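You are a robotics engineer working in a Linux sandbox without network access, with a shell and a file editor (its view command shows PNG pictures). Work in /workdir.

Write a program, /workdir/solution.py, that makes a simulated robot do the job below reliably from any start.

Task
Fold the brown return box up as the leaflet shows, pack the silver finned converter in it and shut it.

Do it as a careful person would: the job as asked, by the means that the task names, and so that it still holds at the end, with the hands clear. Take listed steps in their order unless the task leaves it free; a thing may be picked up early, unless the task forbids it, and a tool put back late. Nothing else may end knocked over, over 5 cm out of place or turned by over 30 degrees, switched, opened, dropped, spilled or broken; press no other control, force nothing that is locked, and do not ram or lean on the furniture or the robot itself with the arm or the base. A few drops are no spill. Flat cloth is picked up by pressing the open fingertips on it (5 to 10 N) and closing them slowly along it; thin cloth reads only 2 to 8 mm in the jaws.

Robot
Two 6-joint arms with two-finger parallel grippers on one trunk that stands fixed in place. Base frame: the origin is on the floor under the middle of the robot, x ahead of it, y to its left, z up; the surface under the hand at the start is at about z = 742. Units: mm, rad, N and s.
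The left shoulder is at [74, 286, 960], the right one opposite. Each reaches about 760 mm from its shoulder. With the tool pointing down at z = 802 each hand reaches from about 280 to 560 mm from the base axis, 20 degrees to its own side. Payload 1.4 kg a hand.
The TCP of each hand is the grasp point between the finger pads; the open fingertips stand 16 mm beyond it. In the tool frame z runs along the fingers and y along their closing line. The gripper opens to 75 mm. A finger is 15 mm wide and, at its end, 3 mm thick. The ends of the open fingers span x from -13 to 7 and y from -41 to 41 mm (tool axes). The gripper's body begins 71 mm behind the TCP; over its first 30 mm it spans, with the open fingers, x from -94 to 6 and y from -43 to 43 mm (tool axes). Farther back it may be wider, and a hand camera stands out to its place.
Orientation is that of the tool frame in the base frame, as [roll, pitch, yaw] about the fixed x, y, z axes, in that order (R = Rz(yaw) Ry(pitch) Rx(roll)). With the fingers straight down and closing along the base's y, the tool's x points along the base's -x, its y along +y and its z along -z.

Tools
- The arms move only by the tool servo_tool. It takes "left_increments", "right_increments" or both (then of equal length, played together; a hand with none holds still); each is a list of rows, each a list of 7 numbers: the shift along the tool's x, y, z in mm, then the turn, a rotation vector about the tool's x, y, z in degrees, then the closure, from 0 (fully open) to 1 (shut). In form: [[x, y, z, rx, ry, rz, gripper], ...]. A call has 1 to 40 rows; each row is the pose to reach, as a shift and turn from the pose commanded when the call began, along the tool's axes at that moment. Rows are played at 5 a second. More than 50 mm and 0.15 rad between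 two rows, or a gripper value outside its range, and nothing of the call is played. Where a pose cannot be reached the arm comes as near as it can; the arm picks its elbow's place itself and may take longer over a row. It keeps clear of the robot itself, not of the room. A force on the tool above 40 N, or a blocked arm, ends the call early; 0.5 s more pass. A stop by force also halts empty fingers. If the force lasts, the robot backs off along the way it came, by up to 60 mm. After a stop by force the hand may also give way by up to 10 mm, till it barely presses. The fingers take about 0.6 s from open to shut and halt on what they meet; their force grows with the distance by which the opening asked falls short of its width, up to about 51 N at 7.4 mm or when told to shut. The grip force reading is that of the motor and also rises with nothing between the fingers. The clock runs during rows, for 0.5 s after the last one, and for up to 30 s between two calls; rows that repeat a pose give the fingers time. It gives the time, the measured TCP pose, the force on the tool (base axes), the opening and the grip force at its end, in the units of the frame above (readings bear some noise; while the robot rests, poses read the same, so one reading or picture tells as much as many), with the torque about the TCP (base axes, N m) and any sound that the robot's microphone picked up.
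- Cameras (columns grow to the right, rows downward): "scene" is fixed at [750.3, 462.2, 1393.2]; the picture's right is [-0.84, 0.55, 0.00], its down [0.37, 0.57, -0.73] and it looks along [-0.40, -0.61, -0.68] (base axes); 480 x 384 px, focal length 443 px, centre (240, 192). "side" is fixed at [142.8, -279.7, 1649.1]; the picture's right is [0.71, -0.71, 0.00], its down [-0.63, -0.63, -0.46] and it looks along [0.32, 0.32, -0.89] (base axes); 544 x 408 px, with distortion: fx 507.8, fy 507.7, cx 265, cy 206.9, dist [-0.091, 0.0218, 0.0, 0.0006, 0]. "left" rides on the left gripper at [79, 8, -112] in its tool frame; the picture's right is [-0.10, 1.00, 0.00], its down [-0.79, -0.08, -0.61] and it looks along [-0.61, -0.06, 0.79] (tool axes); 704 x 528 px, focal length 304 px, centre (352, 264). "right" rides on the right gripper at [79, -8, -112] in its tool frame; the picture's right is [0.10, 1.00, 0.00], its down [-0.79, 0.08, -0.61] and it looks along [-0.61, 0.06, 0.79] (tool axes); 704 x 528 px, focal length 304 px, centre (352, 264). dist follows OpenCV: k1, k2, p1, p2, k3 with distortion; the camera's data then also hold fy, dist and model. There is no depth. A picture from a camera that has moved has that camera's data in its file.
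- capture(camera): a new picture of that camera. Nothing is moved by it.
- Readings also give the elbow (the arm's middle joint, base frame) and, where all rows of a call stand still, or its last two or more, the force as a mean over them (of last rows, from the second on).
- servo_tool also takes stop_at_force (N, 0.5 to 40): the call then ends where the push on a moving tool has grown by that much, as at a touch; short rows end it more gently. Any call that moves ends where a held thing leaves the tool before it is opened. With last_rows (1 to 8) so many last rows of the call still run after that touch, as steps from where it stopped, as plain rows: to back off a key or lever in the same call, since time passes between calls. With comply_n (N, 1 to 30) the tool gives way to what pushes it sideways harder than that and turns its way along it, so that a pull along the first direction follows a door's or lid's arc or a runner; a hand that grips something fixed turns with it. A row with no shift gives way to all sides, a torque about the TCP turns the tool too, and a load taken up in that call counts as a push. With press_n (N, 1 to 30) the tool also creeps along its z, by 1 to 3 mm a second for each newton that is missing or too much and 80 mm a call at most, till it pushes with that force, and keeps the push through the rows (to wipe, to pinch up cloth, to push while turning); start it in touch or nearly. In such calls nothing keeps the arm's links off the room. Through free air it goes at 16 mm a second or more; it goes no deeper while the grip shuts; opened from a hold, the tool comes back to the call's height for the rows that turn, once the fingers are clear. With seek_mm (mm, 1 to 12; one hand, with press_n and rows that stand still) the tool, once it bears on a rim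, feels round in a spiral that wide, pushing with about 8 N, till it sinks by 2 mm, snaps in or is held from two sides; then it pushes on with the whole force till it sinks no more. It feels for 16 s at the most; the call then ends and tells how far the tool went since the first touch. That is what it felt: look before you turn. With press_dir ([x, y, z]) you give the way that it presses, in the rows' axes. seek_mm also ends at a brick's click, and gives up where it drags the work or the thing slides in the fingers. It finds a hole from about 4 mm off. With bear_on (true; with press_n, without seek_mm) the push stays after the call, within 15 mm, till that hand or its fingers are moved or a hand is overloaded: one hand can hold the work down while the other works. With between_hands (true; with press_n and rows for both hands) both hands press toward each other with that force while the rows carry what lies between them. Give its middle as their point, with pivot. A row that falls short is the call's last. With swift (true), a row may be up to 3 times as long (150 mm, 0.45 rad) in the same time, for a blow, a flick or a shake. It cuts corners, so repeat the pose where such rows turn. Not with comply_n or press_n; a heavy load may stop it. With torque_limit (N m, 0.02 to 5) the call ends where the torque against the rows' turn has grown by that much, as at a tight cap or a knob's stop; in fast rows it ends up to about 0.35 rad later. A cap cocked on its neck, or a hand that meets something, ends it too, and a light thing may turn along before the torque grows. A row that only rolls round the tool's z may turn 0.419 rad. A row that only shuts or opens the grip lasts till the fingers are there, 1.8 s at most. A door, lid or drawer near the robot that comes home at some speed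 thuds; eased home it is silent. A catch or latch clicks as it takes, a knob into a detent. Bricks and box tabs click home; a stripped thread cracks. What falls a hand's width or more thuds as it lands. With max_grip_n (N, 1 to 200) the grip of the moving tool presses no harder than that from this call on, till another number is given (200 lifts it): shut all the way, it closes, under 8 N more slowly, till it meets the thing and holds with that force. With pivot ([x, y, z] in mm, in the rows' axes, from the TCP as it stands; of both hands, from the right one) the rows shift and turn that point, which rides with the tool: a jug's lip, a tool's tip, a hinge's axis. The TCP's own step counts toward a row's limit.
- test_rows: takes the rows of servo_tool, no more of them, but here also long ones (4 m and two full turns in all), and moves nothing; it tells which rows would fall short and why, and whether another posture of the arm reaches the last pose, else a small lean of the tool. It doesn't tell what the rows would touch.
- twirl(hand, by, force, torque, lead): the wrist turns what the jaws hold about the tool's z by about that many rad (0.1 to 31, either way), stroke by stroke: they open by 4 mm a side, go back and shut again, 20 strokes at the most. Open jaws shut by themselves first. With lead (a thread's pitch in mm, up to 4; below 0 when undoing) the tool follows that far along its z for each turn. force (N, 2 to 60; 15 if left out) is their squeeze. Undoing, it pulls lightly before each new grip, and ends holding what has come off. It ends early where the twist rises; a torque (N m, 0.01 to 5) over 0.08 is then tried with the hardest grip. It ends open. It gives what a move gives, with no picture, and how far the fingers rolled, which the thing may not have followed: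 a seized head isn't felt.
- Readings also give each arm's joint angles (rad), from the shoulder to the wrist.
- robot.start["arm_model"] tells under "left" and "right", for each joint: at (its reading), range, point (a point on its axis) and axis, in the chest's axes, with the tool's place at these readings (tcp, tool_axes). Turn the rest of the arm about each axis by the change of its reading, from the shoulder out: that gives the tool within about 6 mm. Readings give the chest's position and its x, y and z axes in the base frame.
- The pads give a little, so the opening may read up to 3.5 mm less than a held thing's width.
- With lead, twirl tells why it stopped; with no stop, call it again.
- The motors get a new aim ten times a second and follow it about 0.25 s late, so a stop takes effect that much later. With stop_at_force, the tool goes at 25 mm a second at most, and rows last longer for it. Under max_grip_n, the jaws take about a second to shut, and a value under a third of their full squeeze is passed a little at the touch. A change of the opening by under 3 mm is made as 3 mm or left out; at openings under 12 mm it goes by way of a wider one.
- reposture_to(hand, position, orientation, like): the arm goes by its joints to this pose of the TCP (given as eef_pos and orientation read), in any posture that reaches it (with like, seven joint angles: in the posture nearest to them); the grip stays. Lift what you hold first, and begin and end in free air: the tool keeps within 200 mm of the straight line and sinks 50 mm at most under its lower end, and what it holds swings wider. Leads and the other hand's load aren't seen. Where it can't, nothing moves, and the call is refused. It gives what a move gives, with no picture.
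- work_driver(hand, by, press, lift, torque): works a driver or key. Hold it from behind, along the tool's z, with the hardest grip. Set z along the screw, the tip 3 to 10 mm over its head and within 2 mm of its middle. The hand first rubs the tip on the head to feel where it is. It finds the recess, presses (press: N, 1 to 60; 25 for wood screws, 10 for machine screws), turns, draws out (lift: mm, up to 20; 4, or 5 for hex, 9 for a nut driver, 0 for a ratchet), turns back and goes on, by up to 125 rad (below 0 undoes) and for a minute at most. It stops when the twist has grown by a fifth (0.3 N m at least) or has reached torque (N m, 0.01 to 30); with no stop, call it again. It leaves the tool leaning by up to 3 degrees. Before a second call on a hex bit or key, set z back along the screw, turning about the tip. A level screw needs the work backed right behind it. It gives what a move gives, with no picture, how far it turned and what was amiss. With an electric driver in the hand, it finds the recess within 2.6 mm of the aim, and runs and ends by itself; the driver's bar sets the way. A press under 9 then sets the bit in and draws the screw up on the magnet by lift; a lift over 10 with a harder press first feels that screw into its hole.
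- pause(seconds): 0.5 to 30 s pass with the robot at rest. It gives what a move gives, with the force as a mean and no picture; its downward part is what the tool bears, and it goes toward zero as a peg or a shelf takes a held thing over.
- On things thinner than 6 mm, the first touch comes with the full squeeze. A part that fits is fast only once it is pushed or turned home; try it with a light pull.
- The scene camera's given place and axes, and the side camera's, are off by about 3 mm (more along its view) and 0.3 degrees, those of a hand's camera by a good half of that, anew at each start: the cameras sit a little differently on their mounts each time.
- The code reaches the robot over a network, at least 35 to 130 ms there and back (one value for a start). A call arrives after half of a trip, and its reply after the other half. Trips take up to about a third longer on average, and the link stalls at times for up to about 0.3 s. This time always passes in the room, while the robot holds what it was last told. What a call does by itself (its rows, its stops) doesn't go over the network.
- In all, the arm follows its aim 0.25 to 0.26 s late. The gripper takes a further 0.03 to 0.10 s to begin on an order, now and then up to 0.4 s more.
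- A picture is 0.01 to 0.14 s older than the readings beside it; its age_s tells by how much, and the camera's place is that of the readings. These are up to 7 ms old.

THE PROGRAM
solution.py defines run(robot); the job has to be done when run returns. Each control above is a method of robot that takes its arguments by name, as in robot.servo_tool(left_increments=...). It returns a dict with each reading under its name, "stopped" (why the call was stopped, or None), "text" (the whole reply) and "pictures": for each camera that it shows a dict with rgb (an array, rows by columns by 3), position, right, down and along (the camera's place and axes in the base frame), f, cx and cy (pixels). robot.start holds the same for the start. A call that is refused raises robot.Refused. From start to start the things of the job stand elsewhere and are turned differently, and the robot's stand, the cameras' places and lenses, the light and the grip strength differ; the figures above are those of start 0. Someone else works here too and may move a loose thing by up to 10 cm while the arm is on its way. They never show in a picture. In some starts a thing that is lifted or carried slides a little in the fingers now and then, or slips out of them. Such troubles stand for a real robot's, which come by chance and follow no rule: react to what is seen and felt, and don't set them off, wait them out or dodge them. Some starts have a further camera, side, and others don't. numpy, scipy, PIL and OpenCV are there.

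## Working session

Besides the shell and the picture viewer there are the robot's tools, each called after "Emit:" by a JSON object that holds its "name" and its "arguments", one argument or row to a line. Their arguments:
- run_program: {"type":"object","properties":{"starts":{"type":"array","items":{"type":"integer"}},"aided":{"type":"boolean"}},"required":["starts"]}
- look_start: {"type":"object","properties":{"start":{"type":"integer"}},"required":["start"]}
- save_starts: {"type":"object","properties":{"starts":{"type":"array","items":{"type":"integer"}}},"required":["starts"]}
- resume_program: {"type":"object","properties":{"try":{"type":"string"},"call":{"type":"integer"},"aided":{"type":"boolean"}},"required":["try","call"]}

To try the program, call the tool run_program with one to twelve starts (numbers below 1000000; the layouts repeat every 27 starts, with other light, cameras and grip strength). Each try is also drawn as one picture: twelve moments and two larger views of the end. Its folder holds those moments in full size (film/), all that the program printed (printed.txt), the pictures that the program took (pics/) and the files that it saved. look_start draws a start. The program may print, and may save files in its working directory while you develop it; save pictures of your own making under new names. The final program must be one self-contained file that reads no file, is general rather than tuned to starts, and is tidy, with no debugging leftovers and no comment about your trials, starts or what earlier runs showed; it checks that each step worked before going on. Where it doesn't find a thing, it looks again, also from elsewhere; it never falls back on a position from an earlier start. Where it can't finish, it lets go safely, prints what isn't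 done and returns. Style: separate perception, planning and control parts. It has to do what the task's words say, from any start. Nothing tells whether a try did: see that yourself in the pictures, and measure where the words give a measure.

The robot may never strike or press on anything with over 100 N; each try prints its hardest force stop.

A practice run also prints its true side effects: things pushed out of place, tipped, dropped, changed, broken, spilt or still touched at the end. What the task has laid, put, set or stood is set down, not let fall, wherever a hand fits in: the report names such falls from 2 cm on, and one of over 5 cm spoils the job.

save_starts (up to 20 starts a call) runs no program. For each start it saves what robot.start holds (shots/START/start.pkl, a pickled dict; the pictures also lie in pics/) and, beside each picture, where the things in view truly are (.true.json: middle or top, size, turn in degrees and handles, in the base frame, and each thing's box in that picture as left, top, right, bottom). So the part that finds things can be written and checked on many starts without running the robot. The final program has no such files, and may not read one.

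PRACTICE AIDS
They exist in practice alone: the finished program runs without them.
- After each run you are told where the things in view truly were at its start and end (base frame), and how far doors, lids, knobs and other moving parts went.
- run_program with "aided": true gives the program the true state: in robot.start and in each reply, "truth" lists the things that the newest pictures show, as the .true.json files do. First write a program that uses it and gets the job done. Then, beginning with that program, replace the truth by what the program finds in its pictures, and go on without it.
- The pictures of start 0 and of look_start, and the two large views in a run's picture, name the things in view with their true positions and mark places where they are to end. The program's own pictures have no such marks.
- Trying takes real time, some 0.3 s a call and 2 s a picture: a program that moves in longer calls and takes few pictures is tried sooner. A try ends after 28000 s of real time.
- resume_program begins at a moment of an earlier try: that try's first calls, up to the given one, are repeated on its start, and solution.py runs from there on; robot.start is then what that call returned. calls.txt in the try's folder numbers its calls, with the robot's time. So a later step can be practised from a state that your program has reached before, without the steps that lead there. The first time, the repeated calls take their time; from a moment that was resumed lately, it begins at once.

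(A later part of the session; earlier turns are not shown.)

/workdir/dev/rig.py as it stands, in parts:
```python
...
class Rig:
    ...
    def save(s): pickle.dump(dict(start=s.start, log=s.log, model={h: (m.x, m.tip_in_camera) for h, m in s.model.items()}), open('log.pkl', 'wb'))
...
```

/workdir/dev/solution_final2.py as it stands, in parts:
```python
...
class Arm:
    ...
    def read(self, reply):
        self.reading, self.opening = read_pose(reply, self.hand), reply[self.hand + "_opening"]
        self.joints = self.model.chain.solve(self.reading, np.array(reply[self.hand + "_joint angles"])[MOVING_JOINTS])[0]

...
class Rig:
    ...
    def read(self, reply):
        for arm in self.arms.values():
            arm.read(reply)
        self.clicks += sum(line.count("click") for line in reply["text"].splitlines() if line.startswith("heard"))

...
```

Emit:
{"name": "run_program", "arguments": {
  "starts": [243001,270004,297007,324010,351013,378016,405019,432024]
}}

```text
start 243001: the program ran to its end; ended at 1203 s after 549 calls; force stops 0; side effects: none; picture: runs/091_start243001/film.png
truly, at the start (base frame, mm): brown return box middle [386.0, 92.0, 741.0], turned -77.0 degrees; silver finned converter middle [328.0, -132.0, 752.0], turned 17.0 degrees; brown return box inside top [387.0, 93.0, 743.0], turned -77.0 degrees; brown return box left side middle [364.0, 191.0, 741.0], turned to 0.0 degrees (shut 90.0, open 0.0); brown return box left front ear middle [296.0, 175.0, 741.0], turned to -0.0 degrees (shut 90.0, open 0.0); brown return box right front ear middle [340.0, -21.0, 741.0], turned to -0.0 degrees (shut 90.0, open 0.0); brown return box left back ear middle [430.0, 205.0, 741.0], turned to 0.0 degrees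 (shut 90.0, open 0.0); brown return box front wall middle [319.0, 77.0, 741.0], turned to -0.0 degrees (shut 90.0, open 0.0); brown return box wall top middle [297.0, 73.0, 741.0], turned to -0.0 degrees (shut 90.0, open 0.0); brown return box right side middle [408.0, -6.0, 741.0], turned to 0.0 degrees (shut 90.0, open 0.0); brown return box back wall middle [452.0, 107.0, 741.0], turned to 0.0 degrees (shut 90.0, open 0.0); brown return box inner wall middle [276.0, 68.0, 741.0], turned to 0.0 degrees (shut 90.0, open 0.0); brown return box left lid wing middle [497.0, 209.0, 741.0], turned to 0.0 degrees (shut 90.0, open 0.0); burnt fan middle [279.0, -280.0, 754.0], turned -96.0 degrees; tray middle [410.0, -260.0, 754.0], turned -90.0 degrees; brown return box lid middle [514.0, 121.0, 741.0], turned to 0.0 degrees (shut 90.0, open 0.0)
truly, at the end (base frame, mm): brown return box middle [366.0, 56.0, 741.0], turned -12.0 degrees; silver finned converter middle [363.0, 54.0, 755.0], turned -11.0 degrees; brown return box inside top [367.0, 58.0, 743.0], turned -12.0 degrees; brown return box wall top middle [357.0, 11.0, 779.0], turned to 94.6 degrees (shut 90.0, open 0.0); brown return box front wall middle [357.0, 8.0, 761.0], turned to 89.3 degrees (shut 90.0, open 0.0); brown return box lid flap middle [359.0, 19.0, 766.0], turned to 86.4 degrees (shut 90.0, open 0.0); brown return box left back ear middle [317.0, 113.0, 760.0], turned to 89.2 degrees (shut 90.0, open 0.0); brown return box inner wall middle [358.0, 15.0, 760.0], turned to 84.4 degrees (shut 90.0, open 0.0); brown return box right front ear middle [414.0, -1.0, 760.0], turned to 89.5 degrees (shut 90.0, open 0.0); brown return box left front ear middle [300.0, 23.0, 760.0], turned to 89.5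 degrees (shut 90.0, open 0.0); brown return box back wall middle [376.0, 105.0, 761.0], turned to 86.6 degrees (shut 90.0, open 0.0); brown return box lid middle [368.0, 63.0, 780.0], turned to 92.6 degrees (shut 90.0, open 0.0); brown return box left lid wing middle [293.0, 76.0, 767.0], turned to 93.9 degrees (shut 90.0, open 0.0); brown return box left side middle [286.0, 72.0, 761.0], turned to 89.6 degrees (shut 90.0, open 0.0); black test lead middle [369.0, 378.0, 744.0]; brown return box right back ear middle [434.0, 89.0, 760.0], turned to 89.2 degrees (shut 90.0, open 0.0)
truly, parts that move: brown return box left side turns from 90 (shut) to 0 (open) degrees: 0 at the start, 0 to 135.2 on the way, 89.6 at the end; brown return box left front ear turns from 90 (shut) to 0 (open) degrees: -0 at the start, -1.8 to 158.8 on the way, 89.5 at the end; brown return box right front ear turns from 90 (shut) to 0 (open) degrees: -0 at the start, -1.6 to 159.6 on the way, 89.5 at the end; brown return box left back ear turns from 90 (shut) to 0 (open) degrees: 0 at the start, -100.4 to 172.1 on the way, 89.2 at the end; brown return box front wall turns from 90 (shut) to 0 (open) degrees: -0 at the start, -0 to 93.6 on the way, 89.3 at the end; brown return box wall top turns from 90 (shut) to 0 (open) degrees: -0 at the start, -0 to 97.4 on the way, 94.6 at the end; brown return box right side turns from 90 (shut) to 0 (open) degrees: 0 at the start, -0.1 to 135.1 on the way, 89.6 at the end; brown return box back wall turns from 90 (shut) to 0 (open) degrees: 0 at the start, -9.3 to 90.9 on the way, 86.6 at the end
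The box is folded, packed and shut.

start 270004: the program ran to its end; ended at 1189 s after 533 calls; force stops 0; side effects: none; picture: runs/091_start270004/film.png
truly, at the start (base frame, mm): brown return box middle [384.0, 168.0, 741.0], turned -67.0 degrees; silver finned converter middle [461.0, -16.0, 752.0], turned 141.0 degrees; brown return box inside top [385.0, 169.0, 743.0], turned -67.0 degrees; new fan middle [345.0, -509.0, 754.0], turned -86.0 degrees; blue charger middle [355.0, -335.0, 795.0], turned -90.0 degrees; brown return box left front ear middle [281.0, 235.0, 741.0], turned to -0.0 degrees (shut 90.0, open 0.0); brown return box left side middle [345.0, 261.0, 741.0], turned to 0.0 degrees (shut 90.0, open 0.0); brown return box front wall middle [321.0, 142.0, 741.0], turned to -0.0 degrees (shut 90.0, open 0.0); brown return box wall top middle [300.0, 134.0, 741.0], turned to -0.0 degrees (shut 90.0, open 0.0); brown return box inner wall middle [280.0, 125.0, 741.0], turned to 0.0 degrees (shut 90.0, open 0.0); brown return box left back ear middle [407.0, 287.0, 741.0], turned to 0.0 degrees (shut 90.0, open 0.0); brown return box back wall middle [447.0, 195.0, 741.0], turned to 0.0 degrees (shut 90.0, open 0.0); grey finger guard middle [230.0, -385.0, 746.0], turned -92.0 degrees; brown return box left lid wing middle [472.0, 303.0, 741.0], turned to 0.0 degrees (shut 90.0, open 0.0); brown return box right front ear middle [358.0, 49.0, 741.0], turned to -0.0 degrees (shut 90.0, open 0.0); brown return box right side middle [422.0, 75.0, 741.0], turned to 0.0 degrees (shut 90.0, open 0.0)
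truly, at the end (base frame, mm): brown return box middle [367.0, 68.0, 741.0], turned -12.0 degrees; silver finned converter middle [351.0, 68.0, 755.0], turned 170.0 degrees; brown return box inside top [368.0, 69.0, 743.0], turned -12.0 degrees; tray middle [360.0, -160.0, 754.0], turned -90.0 degrees; brown return box wall top middle [358.0, 22.0, 779.0], turned to 91.6 degrees (shut 90.0, open 0.0); brown return box front wall middle [357.0, 19.0, 761.0], turned to 89.2 degrees (shut 90.0, open 0.0); brown return box left back ear middle [318.0, 125.0, 760.0], turned to 89.2 degrees (shut 90.0, open 0.0); brown return box lid flap middle [360.0, 31.0, 765.0], turned to 85.7 degrees (shut 90.0, open 0.0); brown return box inner wall middle [359.0, 26.0, 761.0], turned to 87.3 degrees (shut 90.0, open 0.0); brown return box right front ear middle [415.0, 11.0, 761.0], turned to 89.5 degrees (shut 90.0, open 0.0); brown return box back wall middle [377.0, 117.0, 761.0], turned to 86.7 degrees (shut 90.0, open 0.0); brown return box left front ear middle [301.0, 34.0, 760.0], turned to 89.5 degrees (shut 90.0, open 0.0); burnt fan middle [229.0, -179.0, 754.0], turned -96.0 degrees; brown return box left lid wing middle [294.0, 88.0, 766.0], turned to 93.8 degrees (shut 90.0, open 0.0); brown return box lid middle [369.0, 75.0, 779.0], turned to 93.4 degrees (shut 90.0, open 0.0); brown return box left side middle [287.0, 84.0, 761.0], turned to 90.2 degrees (shut 90.0, open 0.0)
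truly, parts that move: brown return box left front ear turns from 90 (shut) to 0 (open) degrees: -0 at the start, -1.5 to 158.8 on the way, 89.5 at the end; brown return box left side turns from 90 (shut) to 0 (open) degrees: 0 at the start, 0 to 135 on the way, 90.2 at the end; brown return box front wall turns from 90 (shut) to 0 (open) degrees: -0 at the start, -0 to 93.2 on the way, 89.2 at the end; brown return box wall top turns from 90 (shut) to 0 (open) degrees: -0 at the start, -0 to 98.3 on the way, 91.6 at the end; brown return box inner wall turns from 90 (shut) to 0 (open) degrees: 0 at the start, 0 to 109.6 on the way, 87.3 at the end; brown return box left back ear turns from 90 (shut) to 0 (open) degrees: 0 at the start, -105.4 to 172.1 on the way, 89.2 at the end; brown return box back wall turns from 90 (shut) to 0 (open) degrees: 0 at the start, -11 to 90.8 on the way, 86.7 at the end; brown return box left lid wing turns from 90 (shut) to 0 (open) degrees: 0 at the start, 0 to 172 on the way, 93.8 at the end
The box is folded, packed and shut.

start 297007: the program ran to its end; ended at 1241 s after 563 calls; force stops 0; side effects: none; picture: runs/091_start297007/film.png
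truly, at the start (base frame, mm): brown return box middle [313.0, 53.0, 741.0], turned -84.0 degrees; silver finned converter middle [287.0, -128.0, 752.0], turned 45.0 degrees; brown return box inside top [315.0, 53.0, 743.0], turned -84.0 degrees; brown return box right side middle [324.0, -47.0, 741.0], turned to 0.0 degrees (shut 90.0, open 0.0); brown return box right front ear middle [255.0, -55.0, 741.0], turned to 0.0 degrees (shut 90.0, open 0.0); brown return box right back ear middle [391.0, -39.0, 741.0], turned to 0.0 degrees (shut 90.0, open 0.0); brown return box left side middle [302.0, 153.0, 741.0], turned to 0.0 degrees (shut 90.0, open 0.0); burnt fan middle [279.0, -280.0, 754.0], turned -96.0 degrees; brown return box left front ear middle [233.0, 145.0, 741.0], turned to 0.0 degrees (shut 90.0, open 0.0); brown return box left back ear middle [369.0, 160.0, 741.0], turned to 0.0 degrees (shut 90.0, open 0.0); tray middle [410.0, -260.0, 754.0], turned -90.0 degrees; brown return box right lid wing middle [456.0, -22.0, 741.0], turned to 0.0 degrees (shut 90.0, open 0.0); brown return box front wall middle [245.0, 45.0, 741.0], turned to -0.0 degrees (shut 90.0, open 0.0); brown return box back wall middle [381.0, 60.0, 741.0], turned to 0.0 degrees (shut 90.0, open 0.0); brown return box wall top middle [223.0, 43.0, 741.0], turned to -0.0 degrees (shut 90.0, open 0.0); brown return box left lid wing middle [435.0, 157.0, 741.0], turned to 0.0 degrees (shut 90.0, open 0.0)
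truly, at the end (base frame, mm): brown return box middle [385.0, 49.0, 741.0], turned -4.0 degrees; silver finned converter middle [371.0, 46.0, 755.0], turned 176.0 degrees; brown return box inside top [385.0, 51.0, 743.0], turned -4.0 degrees; brown return box wall top middle [381.0, 3.0, 779.0], turned to 94.4 degrees (shut 90.0, open 0.0); brown return box front wall middle [381.0, 0.0, 761.0], turned to 89.2 degrees (shut 90.0, open 0.0); brown return box left front ear middle [324.0, 8.0, 760.0], turned to 89.5 degrees (shut 90.0, open 0.0); brown return box inner wall middle [382.0, 7.0, 760.0], turned to 84.5 degrees (shut 90.0, open 0.0); brown return box lid flap middle [382.0, 12.0, 764.0], turned to 85.3 degrees (shut 90.0, open 0.0); brown return box left back ear middle [329.0, 100.0, 760.0], turned to 89.2 degrees (shut 90.0, open 0.0); brown return box back wall middle [389.0, 99.0, 761.0], turned to 86.7 degrees (shut 90.0, open 0.0); brown return box right front ear middle [439.0, -1.0, 760.0], turned to 89.5 degrees (shut 90.0, open 0.0); brown return box lid middle [385.0, 56.0, 779.0], turned to 93.8 degrees (shut 90.0, open 0.0); brown return box right back ear middle [448.0, 91.0, 760.0], turned to 89.2 degrees (shut 90.0, open 0.0); brown return box left lid wing middle [309.0, 60.0, 766.0], turned to 94.2 degrees (shut 90.0, open 0.0); black test lead middle [390.0, 374.0, 744.0]; tray middle [410.0, -260.0, 754.0], turned -90.0 degrees
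truly, parts that move: brown return box right side turns from 90 (shut) to 0 (open) degrees: 0 at the start, 0 to 135.3 on the way, 89.6 at the end; brown return box right front ear turns from 90 (shut) to 0 (open) degrees: 0 at the start, -1.9 to 159.6 on the way, 89.5 at the end; brown return box right back ear turns from 90 (shut) to 0 (open) degrees: 0 at the start, -128.9 to 172.1 on the way, 89.2 at the end; brown return box left side turns from 90 (shut) to 0 (open) degrees: 0 at the start, 0 to 134.7 on the way, 89.9 at the end; brown return box left front ear turns from 90 (shut) to 0 (open) degrees: 0 at the start, -1.1 to 159.2 on the way, 89.5 at the end; brown return box left back ear turns from 90 (shut) to 0 (open) degrees: 0 at the start, -110.8 to 172.1 on the way, 89.2 at the end; brown return box right lid wing turns from 90 (shut) to 0 (open) degrees: 0 at the start, 0 to 172 on the way, 94.4 at the end; brown return box front wall turns from 90 (shut) to 0 (open) degrees: -0 at the start, -0 to 93.2 on the way, 89.2 at the end
Trying to put the converter out of the way: the left hand was kept from its path.
Drawing back the left hand: the left hand was kept from its path.
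The box is folded, packed and shut.

start 324010: the program ran to its end; ended at 1141 s after 537 calls; force stops 0; side effects: none; picture: runs/091_start324010/film.png
truly, at the start (base frame, mm): brown return box middle [323.0, 94.0, 741.0], turned -99.0 degrees; silver finned converter middle [451.0, -69.0, 752.0], turned -3.0 degrees; brown return box inside top [324.0, 94.0, 743.0], turned -99.0 degrees; brown return box left side middle [339.0, 193.0, 741.0], turned to 0.0 degrees (shut 90.0, open 0.0); brown return box left back ear middle [406.0, 182.0, 741.0], turned to 0.0 degrees (shut 90.0, open 0.0); brown return box left front ear middle [271.0, 204.0, 741.0], turned to -0.0 degrees (shut 90.0, open 0.0); brown return box right side middle [306.0, -5.0, 741.0], turned to 0.0 degrees (shut 90.0, open 0.0); brown return box right back ear middle [373.0, -16.0, 741.0], turned to 0.0 degrees (shut 90.0, open 0.0); tray middle [360.0, -210.0, 754.0], turned -90.0 degrees; brown return box back wall middle [390.0, 83.0, 741.0], turned to 0.0 degrees (shut 90.0, open 0.0); brown return box front wall middle [255.0, 105.0, 741.0], turned to -0.0 degrees (shut 90.0, open 0.0); brown return box right front ear middle [238.0, 6.0, 741.0], turned to -0.0 degrees (shut 90.0, open 0.0); brown return box left lid wing middle [469.0, 161.0, 741.0], turned to 0.0 degrees (shut 90.0, open 0.0); brown return box right lid wing middle [440.0, -17.0, 741.0], turned to 0.0 degrees (shut 90.0, open 0.0); brown return box wall top middle [233.0, 109.0, 741.0], turned to -0.0 degrees (shut 90.0, open 0.0); burnt fan middle [229.0, -230.0, 754.0], turned -96.0 degrees
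truly, at the end (base frame, mm): brown return box middle [357.0, 47.0, 741.0], turned -1.0 degrees; brown return box inside top [357.0, 49.0, 743.0], turned -1.0 degrees; brown return box wall top middle [356.0, 1.0, 779.0], turned to 94.6 degrees (shut 90.0, open 0.0); brown return box front wall middle [356.0, -2.0, 761.0], turned to 89.2 degrees (shut 90.0, open 0.0); brown return box left front ear middle [298.0, 3.0, 760.0], turned to 89.5 degrees (shut 90.0, open 0.0); brown return box inner wall middle [356.0, 5.0, 760.0], turned to 84.3 degrees (shut 90.0, open 0.0); brown return box lid flap middle [356.0, 9.0, 761.0], turned to 83.7 degrees (shut 90.0, open 0.0); tray middle [360.0, -210.0, 754.0], turned -90.0 degrees; brown return box left back ear middle [299.0, 95.0, 760.0], turned to 89.3 degrees (shut 90.0, open 0.0); brown return box back wall middle [359.0, 97.0, 761.0], turned to 86.9 degrees (shut 90.0, open 0.0); brown return box right front ear middle [414.0, 0.0, 760.0], turned to 89.5 degrees (shut 90.0, open 0.0); brown return box lid middle [357.0, 54.0, 777.0], turned to 95.6 degrees (shut 90.0, open 0.0); burnt fan middle [229.0, -230.0, 754.0], turned -96.0 degrees; brown return box left side middle [276.0, 49.0, 761.0], turned to 90.5 degrees (shut 90.0, open 0.0); brown return box left lid wing middle [281.0, 55.0, 764.0], turned to 93.4 degrees (shut 90.0, open 0.0); brown return box right back ear middle [418.0, 92.0, 760.0], turned to 89.2 degrees (shut 90.0, open 0.0)
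truly, parts that move: brown return box left side turns from 90 (shut) to 0 (open) degrees: 0 at the start, 0 to 135.2 on the way, 90.5 at the end; brown return box left back ear turns from 90 (shut) to 0 (open) degrees: 0 at the start, -105.8 to 172.1 on the way, 89.3 at the end; brown return box left front ear turns from 90 (shut) to 0 (open) degrees: -0 at the start, -1.8 to 159 on the way, 89.5 at the end; brown return box right side turns from 90 (shut) to 0 (open) degrees: 0 at the start, 0 to 135.6 on the way, 89.6 at the end; brown return box right back ear turns from 90 (shut) to 0 (open) degrees: 0 at the start, -128.7 to 172.1 on the way, 89.2 at the end; brown return box back wall turns from 90 (shut) to 0 (open) degrees: 0 at the start, -11.5 to 90.8 on the way, 86.9 at the end; brown return box front wall turns from 90 (shut) to 0 (open) degrees: -0 at the start, -0 to 93.5 on the way, 89.2 at the end; brown return box right front ear turns from 90 (shut) to 0 (open) degrees: -0 at the start, -2.6 to 159 on the way, 89.5 at the end
The box is folded, packed and shut.

start 351013: the program ran to its end; ended at 1233 s after 569 calls; force stops 0; side effects: none; picture: runs/091_start351013/film.png
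truly, at the start (base frame, mm): brown return box middle [301.0, 135.0, 741.0], turned -104.0 degrees; silver finned converter middle [372.0, -82.0, 752.0], turned 122.0 degrees; brown return box inside top [303.0, 135.0, 743.0], turned -104.0 degrees; blue charger middle [355.0, -385.0, 795.0], turned -90.0 degrees; grey finger guard middle [230.0, -435.0, 746.0], turned -92.0 degrees; white dust filter middle [230.0, -335.0, 747.0], turned -87.0 degrees; new fan middle [345.0, -559.0, 754.0], turned -86.0 degrees; brown return box left side middle [325.0, 233.0, 741.0], turned to 0.0 degrees (shut 90.0, open 0.0); burnt fan middle [229.0, -229.0, 754.0], turned -96.0 degrees; brown return box left front ear middle [258.0, 249.0, 741.0], turned to -0.0 degrees (shut 90.0, open 0.0); brown return box left back ear middle [390.0, 217.0, 741.0], turned to 0.0 degrees (shut 90.0, open 0.0); tray middle [360.0, -210.0, 754.0], turned -90.0 degrees; brown return box front wall middle [235.0, 151.0, 741.0], turned to -0.0 degrees (shut 90.0, open 0.0); brown return box back wall middle [368.0, 119.0, 741.0], turned to 0.0 degrees (shut 90.0, open 0.0); brown return box wall top middle [213.0, 157.0, 741.0], turned to -0.0 degrees (shut 90.0, open 0.0); brown return box left lid wing middle [452.0, 192.0, 741.0], turned to 0.0 degrees (shut 90.0, open 0.0)
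truly, at the end (base frame, mm): brown return box middle [357.0, 51.0, 741.0], turned -4.0 degrees; silver finned converter middle [342.0, 49.0, 755.0], turned 176.0 degrees; brown return box inside top [357.0, 53.0, 743.0], turned -4.0 degrees; brown return box wall top middle [354.0, 5.0, 779.0], turned to 94.8 degrees (shut 90.0, open 0.0); brown return box front wall middle [353.0, 2.0, 761.0], turned to 89.2 degrees (shut 90.0, open 0.0); tray middle [360.0, -210.0, 754.0], turned -90.0 degrees; brown return box inner wall middle [354.0, 9.0, 760.0], turned to 84.1 degrees (shut 90.0, open 0.0); brown return box lid flap middle [354.0, 13.0, 764.0], turned to 85.2 degrees (shut 90.0, open 0.0); brown return box left front ear middle [296.0, 10.0, 760.0], turned to 89.5 degrees (shut 90.0, open 0.0); brown return box left back ear middle [301.0, 101.0, 760.0], turned to 89.2 degrees (shut 90.0, open 0.0); brown return box back wall middle [361.0, 101.0, 761.0], turned to 86.7 degrees (shut 90.0, open 0.0); brown return box right front ear middle [412.0, 1.0, 760.0], turned to 89.5 degrees (shut 90.0, open 0.0); brown return box lid middle [358.0, 58.0, 779.0], turned to 94.0 degrees (shut 90.0, open 0.0); burnt fan middle [229.0, -229.0, 754.0], turned -96.0 degrees; brown return box left lid wing middle [282.0, 62.0, 766.0], turned to 93.6 degrees (shut 90.0, open 0.0); brown return box right back ear middle [420.0, 92.0, 760.0], turned to 89.2 degrees (shut 90.0, open 0.0)
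truly, parts that move: brown return box left side turns from 90 (shut) to 0 (open) degrees: 0 at the start, 0 to 134.9 on the way, 89.7 at the end; brown return box left front ear turns from 90 (shut) to 0 (open) degrees: -0 at the start, -1.4 to 159 on the way, 89.5 at the end; brown return box left back ear turns from 90 (shut) to 0 (open) degrees: 0 at the start, -105.3 to 172.1 on the way, 89.2 at the end; brown return box front wall turns from 90 (shut) to 0 (open) degrees: -0 at the start, -0 to 93 on the way, 89.2 at the end; brown return box back wall turns from 90 (shut) to 0 (open) degrees: 0 at the start, -11.5 to 90.9 on the way, 86.7 at the end; brown return box wall top turns from 90 (shut) to 0 (open) degrees: -0 at the start, -0 to 97.1 on the way, 94.8 at the end; brown return box left lid wing turns from 90 (shut) to 0 (open) degrees: 0 at the start, 0 to 172 on the way, 93.6 at the end; brown return box lid turns from 90 (shut) to 0 (open) degrees: 0 at the start, -0.1 to 94 on the way, 94 at the end
Trying to pack the converter: the fingers missed the converter.
The box is folded, packed and shut.

start 378016: the program ran to its end; ended at 1223 s after 549 calls; force stops 0; side effects: none; picture: runs/091_start378016/film.png
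truly, at the start (base frame, mm): brown return box middle [394.0, 75.0, 741.0], turned -65.0 degrees; silver finned converter middle [452.0, -90.0, 752.0], turned -139.0 degrees; brown return box inside top [395.0, 76.0, 743.0], turned -65.0 degrees; brown return box left front ear middle [289.0, 137.0, 741.0], turned to -0.0 degrees (shut 90.0, open 0.0); brown return box left side middle [351.0, 166.0, 741.0], turned to 0.0 degrees (shut 90.0, open 0.0); brown return box front wall middle [332.0, 46.0, 741.0], turned to -0.0 degrees (shut 90.0, open 0.0); brown return box wall top middle [311.0, 37.0, 741.0], turned to -0.0 degrees (shut 90.0, open 0.0); brown return box inner wall middle [291.0, 27.0, 741.0], turned to 0.0 degrees (shut 90.0, open 0.0); grey finger guard middle [280.0, -435.0, 746.0], turned -92.0 degrees; brown return box left back ear middle [413.0, 194.0, 741.0], turned to 0.0 degrees (shut 90.0, open 0.0); blue charger middle [405.0, -385.0, 795.0], turned -90.0 degrees; brown return box back wall middle [456.0, 104.0, 741.0], turned to 0.0 degrees (shut 90.0, open 0.0); white dust filter middle [280.0, -335.0, 747.0], turned -87.0 degrees; brown return box right front ear middle [373.0, -45.0, 741.0], turned to -0.0 degrees (shut 90.0, open 0.0); brown return box left lid wing middle [477.0, 213.0, 741.0], turned to 0.0 degrees (shut 90.0, open 0.0); new fan middle [395.0, -559.0, 754.0], turned -86.0 degrees
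truly, at the end (base frame, mm): brown return box middle [379.0, 47.0, 741.0], turned -4.0 degrees; silver finned converter middle [361.0, 45.0, 755.0], turned 176.0 degrees; brown return box inside top [379.0, 49.0, 743.0], turned -4.0 degrees; brown return box wall top middle [375.0, 1.0, 779.0], turned to 94.4 degrees (shut 90.0, open 0.0); brown return box front wall middle [375.0, -2.0, 761.0], turned to 89.2 degrees (shut 90.0, open 0.0); brown return box left front ear middle [317.0, 6.0, 760.0], turned to 89.5 degrees (shut 90.0, open 0.0); brown return box lid flap middle [376.0, 10.0, 764.0], turned to 85.7 degrees (shut 90.0, open 0.0); brown return box inner wall middle [375.0, 5.0, 760.0], turned to 84.5 degrees (shut 90.0, open 0.0); brown return box left back ear middle [323.0, 98.0, 760.0], turned to 89.2 degrees (shut 90.0, open 0.0); brown return box back wall middle [382.0, 97.0, 761.0], turned to 86.7 degrees (shut 90.0, open 0.0); tray middle [410.0, -210.0, 754.0], turned -90.0 degrees; burnt fan middle [279.0, -229.0, 754.0], turned -96.0 degrees; brown return box right front ear middle [433.0, -3.0, 760.0], turned to 89.5 degrees (shut 90.0, open 0.0); brown return box lid middle [379.0, 54.0, 779.0], turned to 93.5 degrees (shut 90.0, open 0.0); brown return box right back ear middle [442.0, 89.0, 760.0], turned to 89.2 degrees (shut 90.0, open 0.0); brown return box left lid wing middle [303.0, 58.0, 766.0], turned to 93.9 degrees (shut 90.0, open 0.0)
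truly, parts that move: brown return box left front ear turns from 90 (shut) to 0 (open) degrees: -0 at the start, -1.3 to 158.8 on the way, 89.5 at the end; brown return box left side turns from 90 (shut) to 0 (open) degrees: 0 at the start, 0 to 134.9 on the way, 89.7 at the end; brown return box front wall turns from 90 (shut) to 0 (open) degrees: -0 at the start, -0 to 93.2 on the way, 89.2 at the end; brown return box wall top turns from 90 (shut) to 0 (open) degrees: -0 at the start, -0 to 98.7 on the way, 94.4 at the end; brown return box inner wall turns from 90 (shut) to 0 (open) degrees: 0 at the start, 0 to 109.9 on the way, 84.5 at the end; brown return box left back ear turns from 90 (shut) to 0 (open) degrees: 0 at the start, -100.4 to 172.1 on the way, 89.2 at the end; brown return box back wall turns from 90 (shut) to 0 (open) degrees: 0 at the start, -10 to 90.9 on the way, 86.7 at the end; brown return box right front ear turns from 90 (shut) to 0 (open) degrees: -0 at the start, -1.1 to 159.5 on the way, 89.5 at the end
The box is folded, packed and shut.

start 405019: the program ran to its end; ended at 1159 s after 537 calls; force stops 0; side effects: none; picture: runs/091_start405019/film.png
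truly, at the start (base frame, mm): brown return box middle [327.0, 123.0, 741.0], turned -84.0 degrees; silver finned converter middle [343.0, -81.0, 752.0], turned -8.0 degrees; brown return box inside top [328.0, 123.0, 743.0], turned -84.0 degrees; brown return box left side middle [317.0, 223.0, 741.0], turned to 0.0 degrees (shut 90.0, open 0.0); brown return box left back ear middle [384.0, 229.0, 741.0], turned to 0.0 degrees (shut 90.0, open 0.0); brown return box right side middle [336.0, 23.0, 741.0], turned to 0.0 degrees (shut 90.0, open 0.0); brown return box left front ear middle [248.0, 216.0, 741.0], turned to -0.0 degrees (shut 90.0, open 0.0); brown return box left lid wing middle [451.0, 226.0, 741.0], turned to 0.0 degrees (shut 90.0, open 0.0); brown return box right front ear middle [267.0, 16.0, 741.0], turned to -0.0 degrees (shut 90.0, open 0.0); tray middle [360.0, -210.0, 754.0], turned -90.0 degrees; brown return box right back ear middle [403.0, 29.0, 741.0], turned to 0.0 degrees (shut 90.0, open 0.0); brown return box back wall middle [395.0, 129.0, 741.0], turned to 0.0 degrees (shut 90.0, open 0.0); black test lead middle [344.0, 423.0, 744.0]; burnt fan middle [229.0, -229.0, 754.0], turned -96.0 degrees; brown return box lid middle [457.0, 136.0, 741.0], turned to 0.0 degrees (shut 90.0, open 0.0); brown return box front wall middle [259.0, 116.0, 741.0], turned to -0.0 degrees (shut 90.0, open 0.0)
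truly, at the end (base frame, mm): brown return box middle [356.0, 50.0, 741.0], turned -3.0 degrees; silver finned converter middle [352.0, 48.0, 755.0], turned -3.0 degrees; brown return box inside top [356.0, 52.0, 743.0], turned -3.0 degrees; brown return box wall top middle [354.0, 4.0, 779.0], turned to 94.2 degrees (shut 90.0, open 0.0); tray middle [360.0, -210.0, 754.0], turned -90.0 degrees; brown return box front wall middle [354.0, 1.0, 761.0], turned to 89.2 degrees (shut 90.0, open 0.0); brown return box left back ear middle [299.0, 99.0, 760.0], turned to 89.2 degrees (shut 90.0, open 0.0); brown return box left front ear middle [296.0, 7.0, 760.0], turned to 89.5 degrees (shut 90.0, open 0.0); brown return box back wall middle [359.0, 100.0, 761.0], turned to 86.7 degrees (shut 90.0, open 0.0); brown return box lid flap middle [354.0, 12.0, 764.0], turned to 85.4 degrees (shut 90.0, open 0.0); brown return box inner wall middle [354.0, 8.0, 760.0], turned to 84.7 degrees (shut 90.0, open 0.0); brown return box right front ear middle [412.0, 1.0, 760.0], turned to 89.5 degrees (shut 90.0, open 0.0); burnt fan middle [229.0, -229.0, 754.0], turned -96.0 degrees; brown return box lid middle [357.0, 57.0, 779.0], turned to 93.7 degrees (shut 90.0, open 0.0); brown return box left lid wing middle [281.0, 59.0, 766.0], turned to 93.7 degrees (shut 90.0, open 0.0); brown return box right back ear middle [418.0, 93.0, 760.0], turned to 89.2 degrees (shut 90.0, open 0.0)
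truly, parts that move: brown return box left side turns from 90 (shut) to 0 (open) degrees: 0 at the start, 0 to 134.9 on the way, 90 at the end; brown return box left back ear turns from 90 (shut) to 0 (open) degrees: 0 at the start, -100.7 to 172.1 on the way, 89.2 at the end; brown return box right side turns from 90 (shut) to 0 (open) degrees: 0 at the start, 0 to 135.6 on the way, 89.6 at the end; brown return box left front ear turns from 90 (shut) to 0 (open) degrees: -0 at the start, -1.3 to 159.3 on the way, 89.5 at the end; brown return box left lid wing turns from 90 (shut) to 0 (open) degrees: 0 at the start, 0 to 172 on the way, 93.7 at the end; brown return box right front ear turns from 90 (shut) to 0 (open) degrees: -0 at the start, -2.5 to 159.3 on the way, 89.5 at the end; brown return box right back ear turns from 90 (shut) to 0 (open) degrees: 0 at the start, -128.9 to 172.1 on the way, 89.2 at the end; brown return box back wall turns from 90 (shut) to 0 (open) degrees: 0 at the start, -8.4 to 90.8 on the way, 86.7 at the end
The box is folded, packed and shut.

start 432024: the program ran to its end; ended at 1192 s after 550 calls; force stops 0; side effects: none; picture: runs/091_start432024/film.png
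truly, at the start (base frame, mm): brown return box middle [335.0, 164.0, 741.0], turned -60.0 degrees; silver finned converter middle [403.0, -53.0, 752.0], turned -163.0 degrees; brown return box inside top [337.0, 164.0, 743.0], turned -60.0 degrees; blue charger middle [405.0, -335.0, 795.0], turned -90.0 degrees; new fan middle [395.0, -509.0, 754.0], turned -86.0 degrees; grey finger guard middle [280.0, -385.0, 746.0], turned -92.0 degrees; white dust filter middle [280.0, -285.0, 747.0], turned -87.0 degrees; brown return box left side middle [285.0, 251.0, 741.0], turned to 0.0 degrees (shut 90.0, open 0.0); brown return box left back ear middle [344.0, 284.0, 741.0], turned to 0.0 degrees (shut 90.0, open 0.0); brown return box back wall middle [394.0, 198.0, 741.0], turned to 0.0 degrees (shut 90.0, open 0.0); brown return box left front ear middle [225.0, 216.0, 741.0], turned to -0.0 degrees (shut 90.0, open 0.0); brown return box left lid wing middle [406.0, 308.0, 741.0], turned to 0.0 degrees (shut 90.0, open 0.0); brown return box front wall middle [276.0, 129.0, 741.0], turned to -0.0 degrees (shut 90.0, open 0.0); brown return box lid middle [449.0, 229.0, 741.0], turned to 0.0 degrees (shut 90.0, open 0.0); brown return box wall top middle [257.0, 118.0, 741.0], turned to -0.0 degrees (shut 90.0, open 0.0); brown return box inner wall middle [238.0, 107.0, 741.0], turned to 0.0 degrees (shut 90.0, open 0.0)
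truly, at the end (base frame, mm): brown return box middle [393.0, 90.0, 741.0], turned -4.0 degrees; silver finned converter middle [378.0, 91.0, 755.0], turned 176.0 degrees; brown return box inside top [393.0, 92.0, 743.0], turned -4.0 degrees; brown return box wall top middle [389.0, 44.0, 779.0], turned to 93.1 degrees (shut 90.0, open 0.0); brown return box front wall middle [389.0, 41.0, 761.0], turned to 89.2 degrees (shut 90.0, open 0.0); tray middle [410.0, -160.0, 754.0], turned -90.0 degrees; brown return box left front ear middle [331.0, 49.0, 760.0], turned to 89.5 degrees (shut 90.0, open 0.0); brown return box inner wall middle [390.0, 48.0, 760.0], turned to 85.8 degrees (shut 90.0, open 0.0); brown return box lid flap middle [390.0, 52.0, 762.0], turned to 84.6 degrees (shut 90.0, open 0.0); brown return box left back ear middle [337.0, 141.0, 760.0], turned to 89.3 degrees (shut 90.0, open 0.0); brown return box back wall middle [397.0, 140.0, 761.0], turned to 86.8 degrees (shut 90.0, open 0.0); burnt fan middle [279.0, -179.0, 754.0], turned -96.0 degrees; brown return box right front ear middle [447.0, 40.0, 761.0], turned to 89.5 degrees (shut 90.0, open 0.0); brown return box lid middle [393.0, 97.0, 778.0], turned to 94.6 degrees (shut 90.0, open 0.0); brown return box right back ear middle [456.0, 131.0, 760.0], turned to 89.2 degrees (shut 90.0, open 0.0); brown return box left lid wing middle [317.0, 101.0, 765.0], turned to 94.2 degrees (shut 90.0, open 0.0)
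truly, parts that move: brown return box left side turns from 90 (shut) to 0 (open) degrees: 0 at the start, 0 to 134.7 on the way, 90.2 at the end; brown return box left back ear turns from 90 (shut) to 0 (open) degrees: 0 at the start, -105.8 to 172.1 on the way, 89.3 at the end; brown return box back wall turns from 90 (shut) to 0 (open) degrees: 0 at the start, -11.9 to 90.8 on the way, 86.8 at the end; brown return box left front ear turns from 90 (shut) to 0 (open) degrees: -0 at the start, -1 to 160 on the way, 89.5 at the end; brown return box left lid wing turns from 90 (shut) to 0 (open) degrees: 0 at the start, 0 to 172 on the way, 94.2 at the end; brown return box front wall turns from 90 (shut) to 0 (open) degrees: -0 at the start, -0 to 92.9 on the way, 89.2 at the end; brown return box lid turns from 90 (shut) to 0 (open) degrees: 0 at the start, -2 to 94.6 on the way, 94.6 at the end; brown return box wall top turns from 90 (shut) to 0 (open) degrees: -0 at the start, -0 to 98.5 on the way, 93.1 at the end
The box is folded, packed and shut.
```

```bash
cd /workdir; ls runs/091_start324010/pics | tail -30; echo; cat runs/090_start108006/printed.txt | tail -20
```

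```text
515_left.json
515_left.png
522_left.json
522_left.png
529_right.json
529_right.png
530_left.json
530_left.png
533_left.json
533_left.png
534_right.json
534_right.png
537_right.json
537_right.png
552_right.json
552_right.png
553_left.json
553_left.png
554_right.json
554_right.png
555_left.json
555_left.png
557_left.json
557_left.png
561_left.json
561_left.png
592_left.json
592_left.png
593_right.json
593_right.png

Trying to roll the inner wall in and its tabs into their slots: stopped in row 7 (left hand): the force on the tool passed its limit at 40 N (the readings are from after the stop); the commanded pose is now the measured one.
Trying to roll the inner wall in and its tabs into their slots: the inner wall does not pass the ears.
Trying to roll the inner wall in and its tabs into their slots: the inner wall does not pass the ears.
Trying to roll the inner wall in and its tabs into their slots: the inner wall does not pass the ears.
Trying to roll the inner wall in and its tabs into their slots: the inner wall does not pass the ears.
Not done: roll the inner wall in and its tabs into their slots; press the tabs till they click; draw the box within reach; fold in the left back ear; crease the left back ear; fold in the right back ear; crease the right back ear; raise the back wall; fold the right wing; fold the left wing; crease the right wing; crease the left wing; set the box down for packing; fold the flap; pack the converter; shut the lid.
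```

View /workdir/runs/091_start324010/film.png

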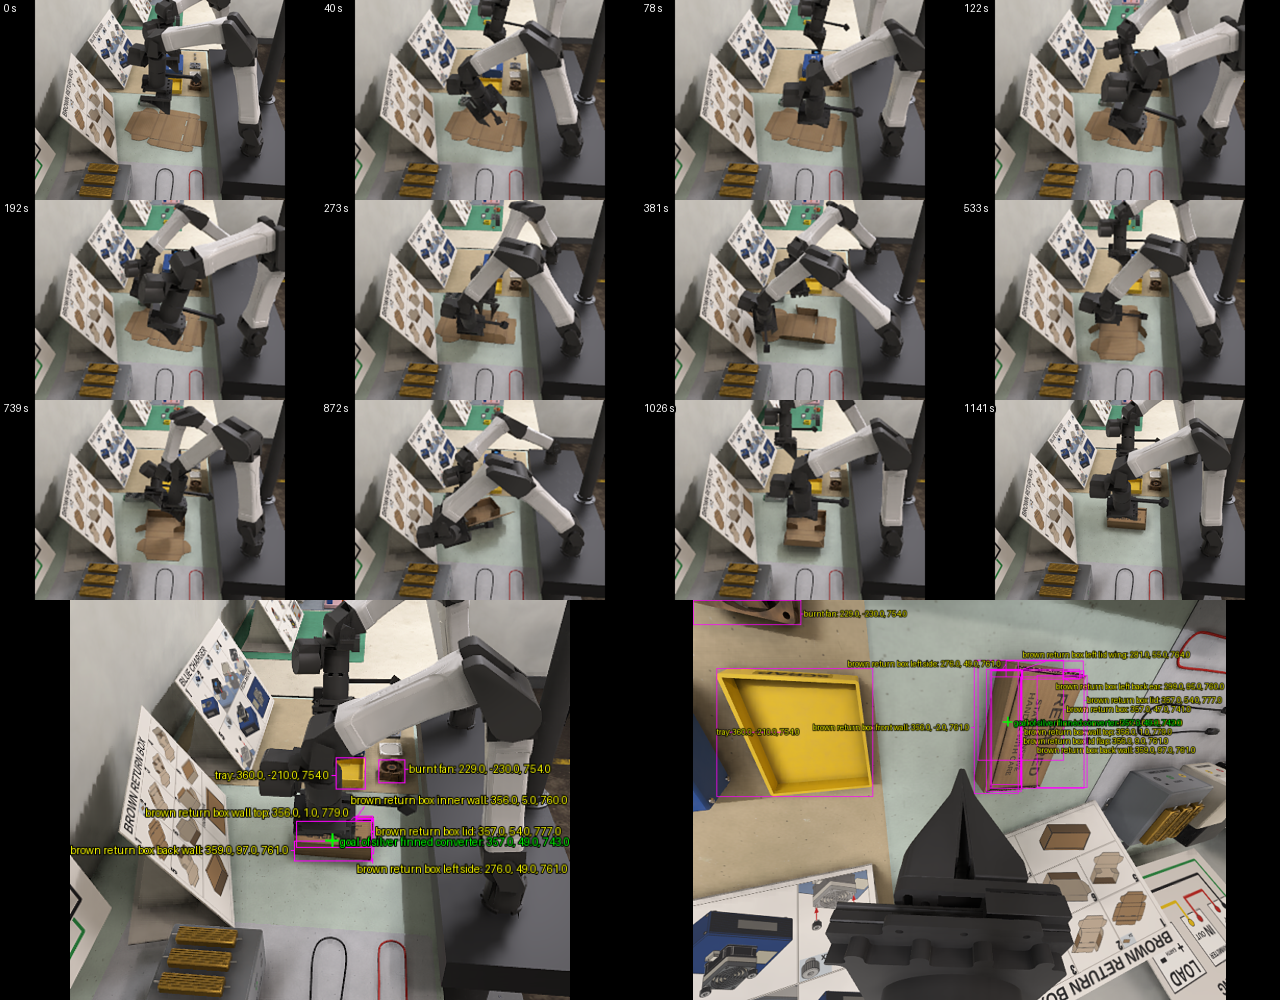

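View /workdir/runs/090_start108006/film.png

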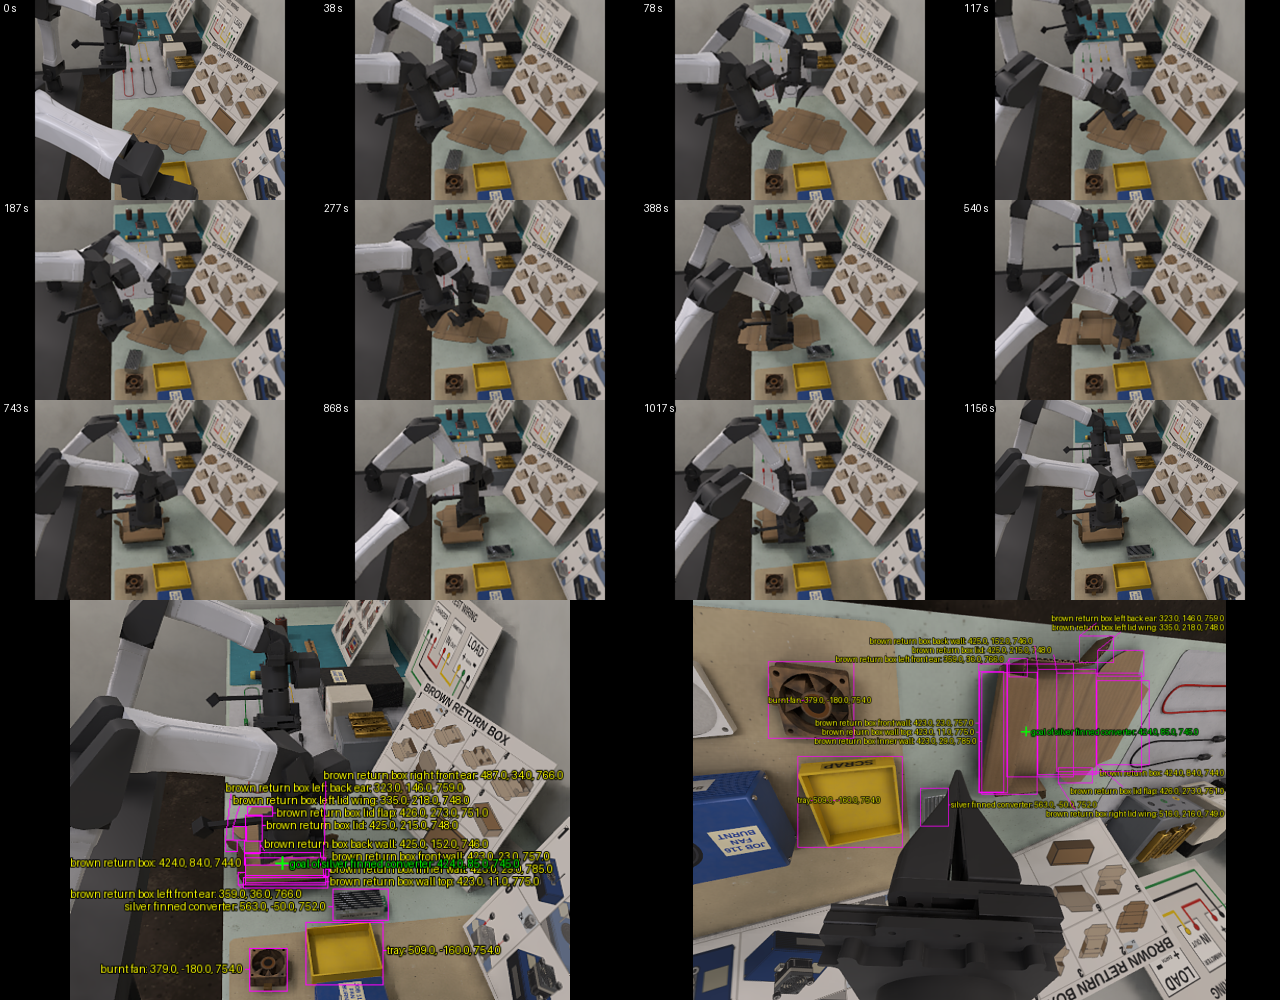

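```bash
cd /workdir; python3 -c "
from PIL import Image
d='runs/091_start324010/pics/'
fs=['552_right','553_left','554_right','555_left','557_left','561_left']
W,H=469,352
im=Image.new('RGB',(3*W,2*H))
for i,f in enumerate(fs):
    im.paste(Image.open(d+f+'.png').resize((W,H)),((i%3)*W,(i//3)*H))
im.save('dev/check_324010.png')
"; grep -n -i -E "open(\(|ing\()|truth|pickle|np\.load|imread|imwrite|TODO|debug|start [0-9]|trial" solution.py | head -20; python3 -c "import ast;ast.parse(open('/workdir/solution.py').read());print('parses')"; cmp solution.py dev/solution_final2.py && echo same
```

```text
parses
same
```

View /workdir/dev/check_324010.png

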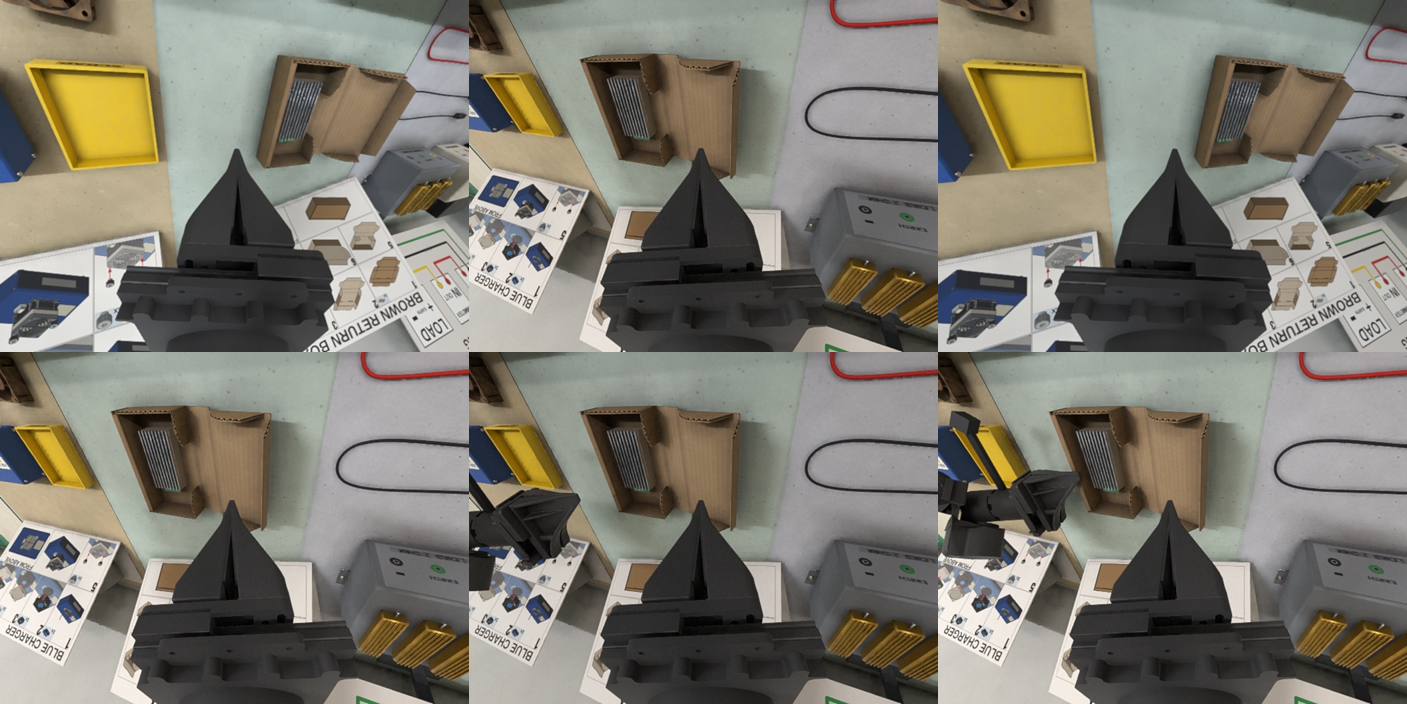

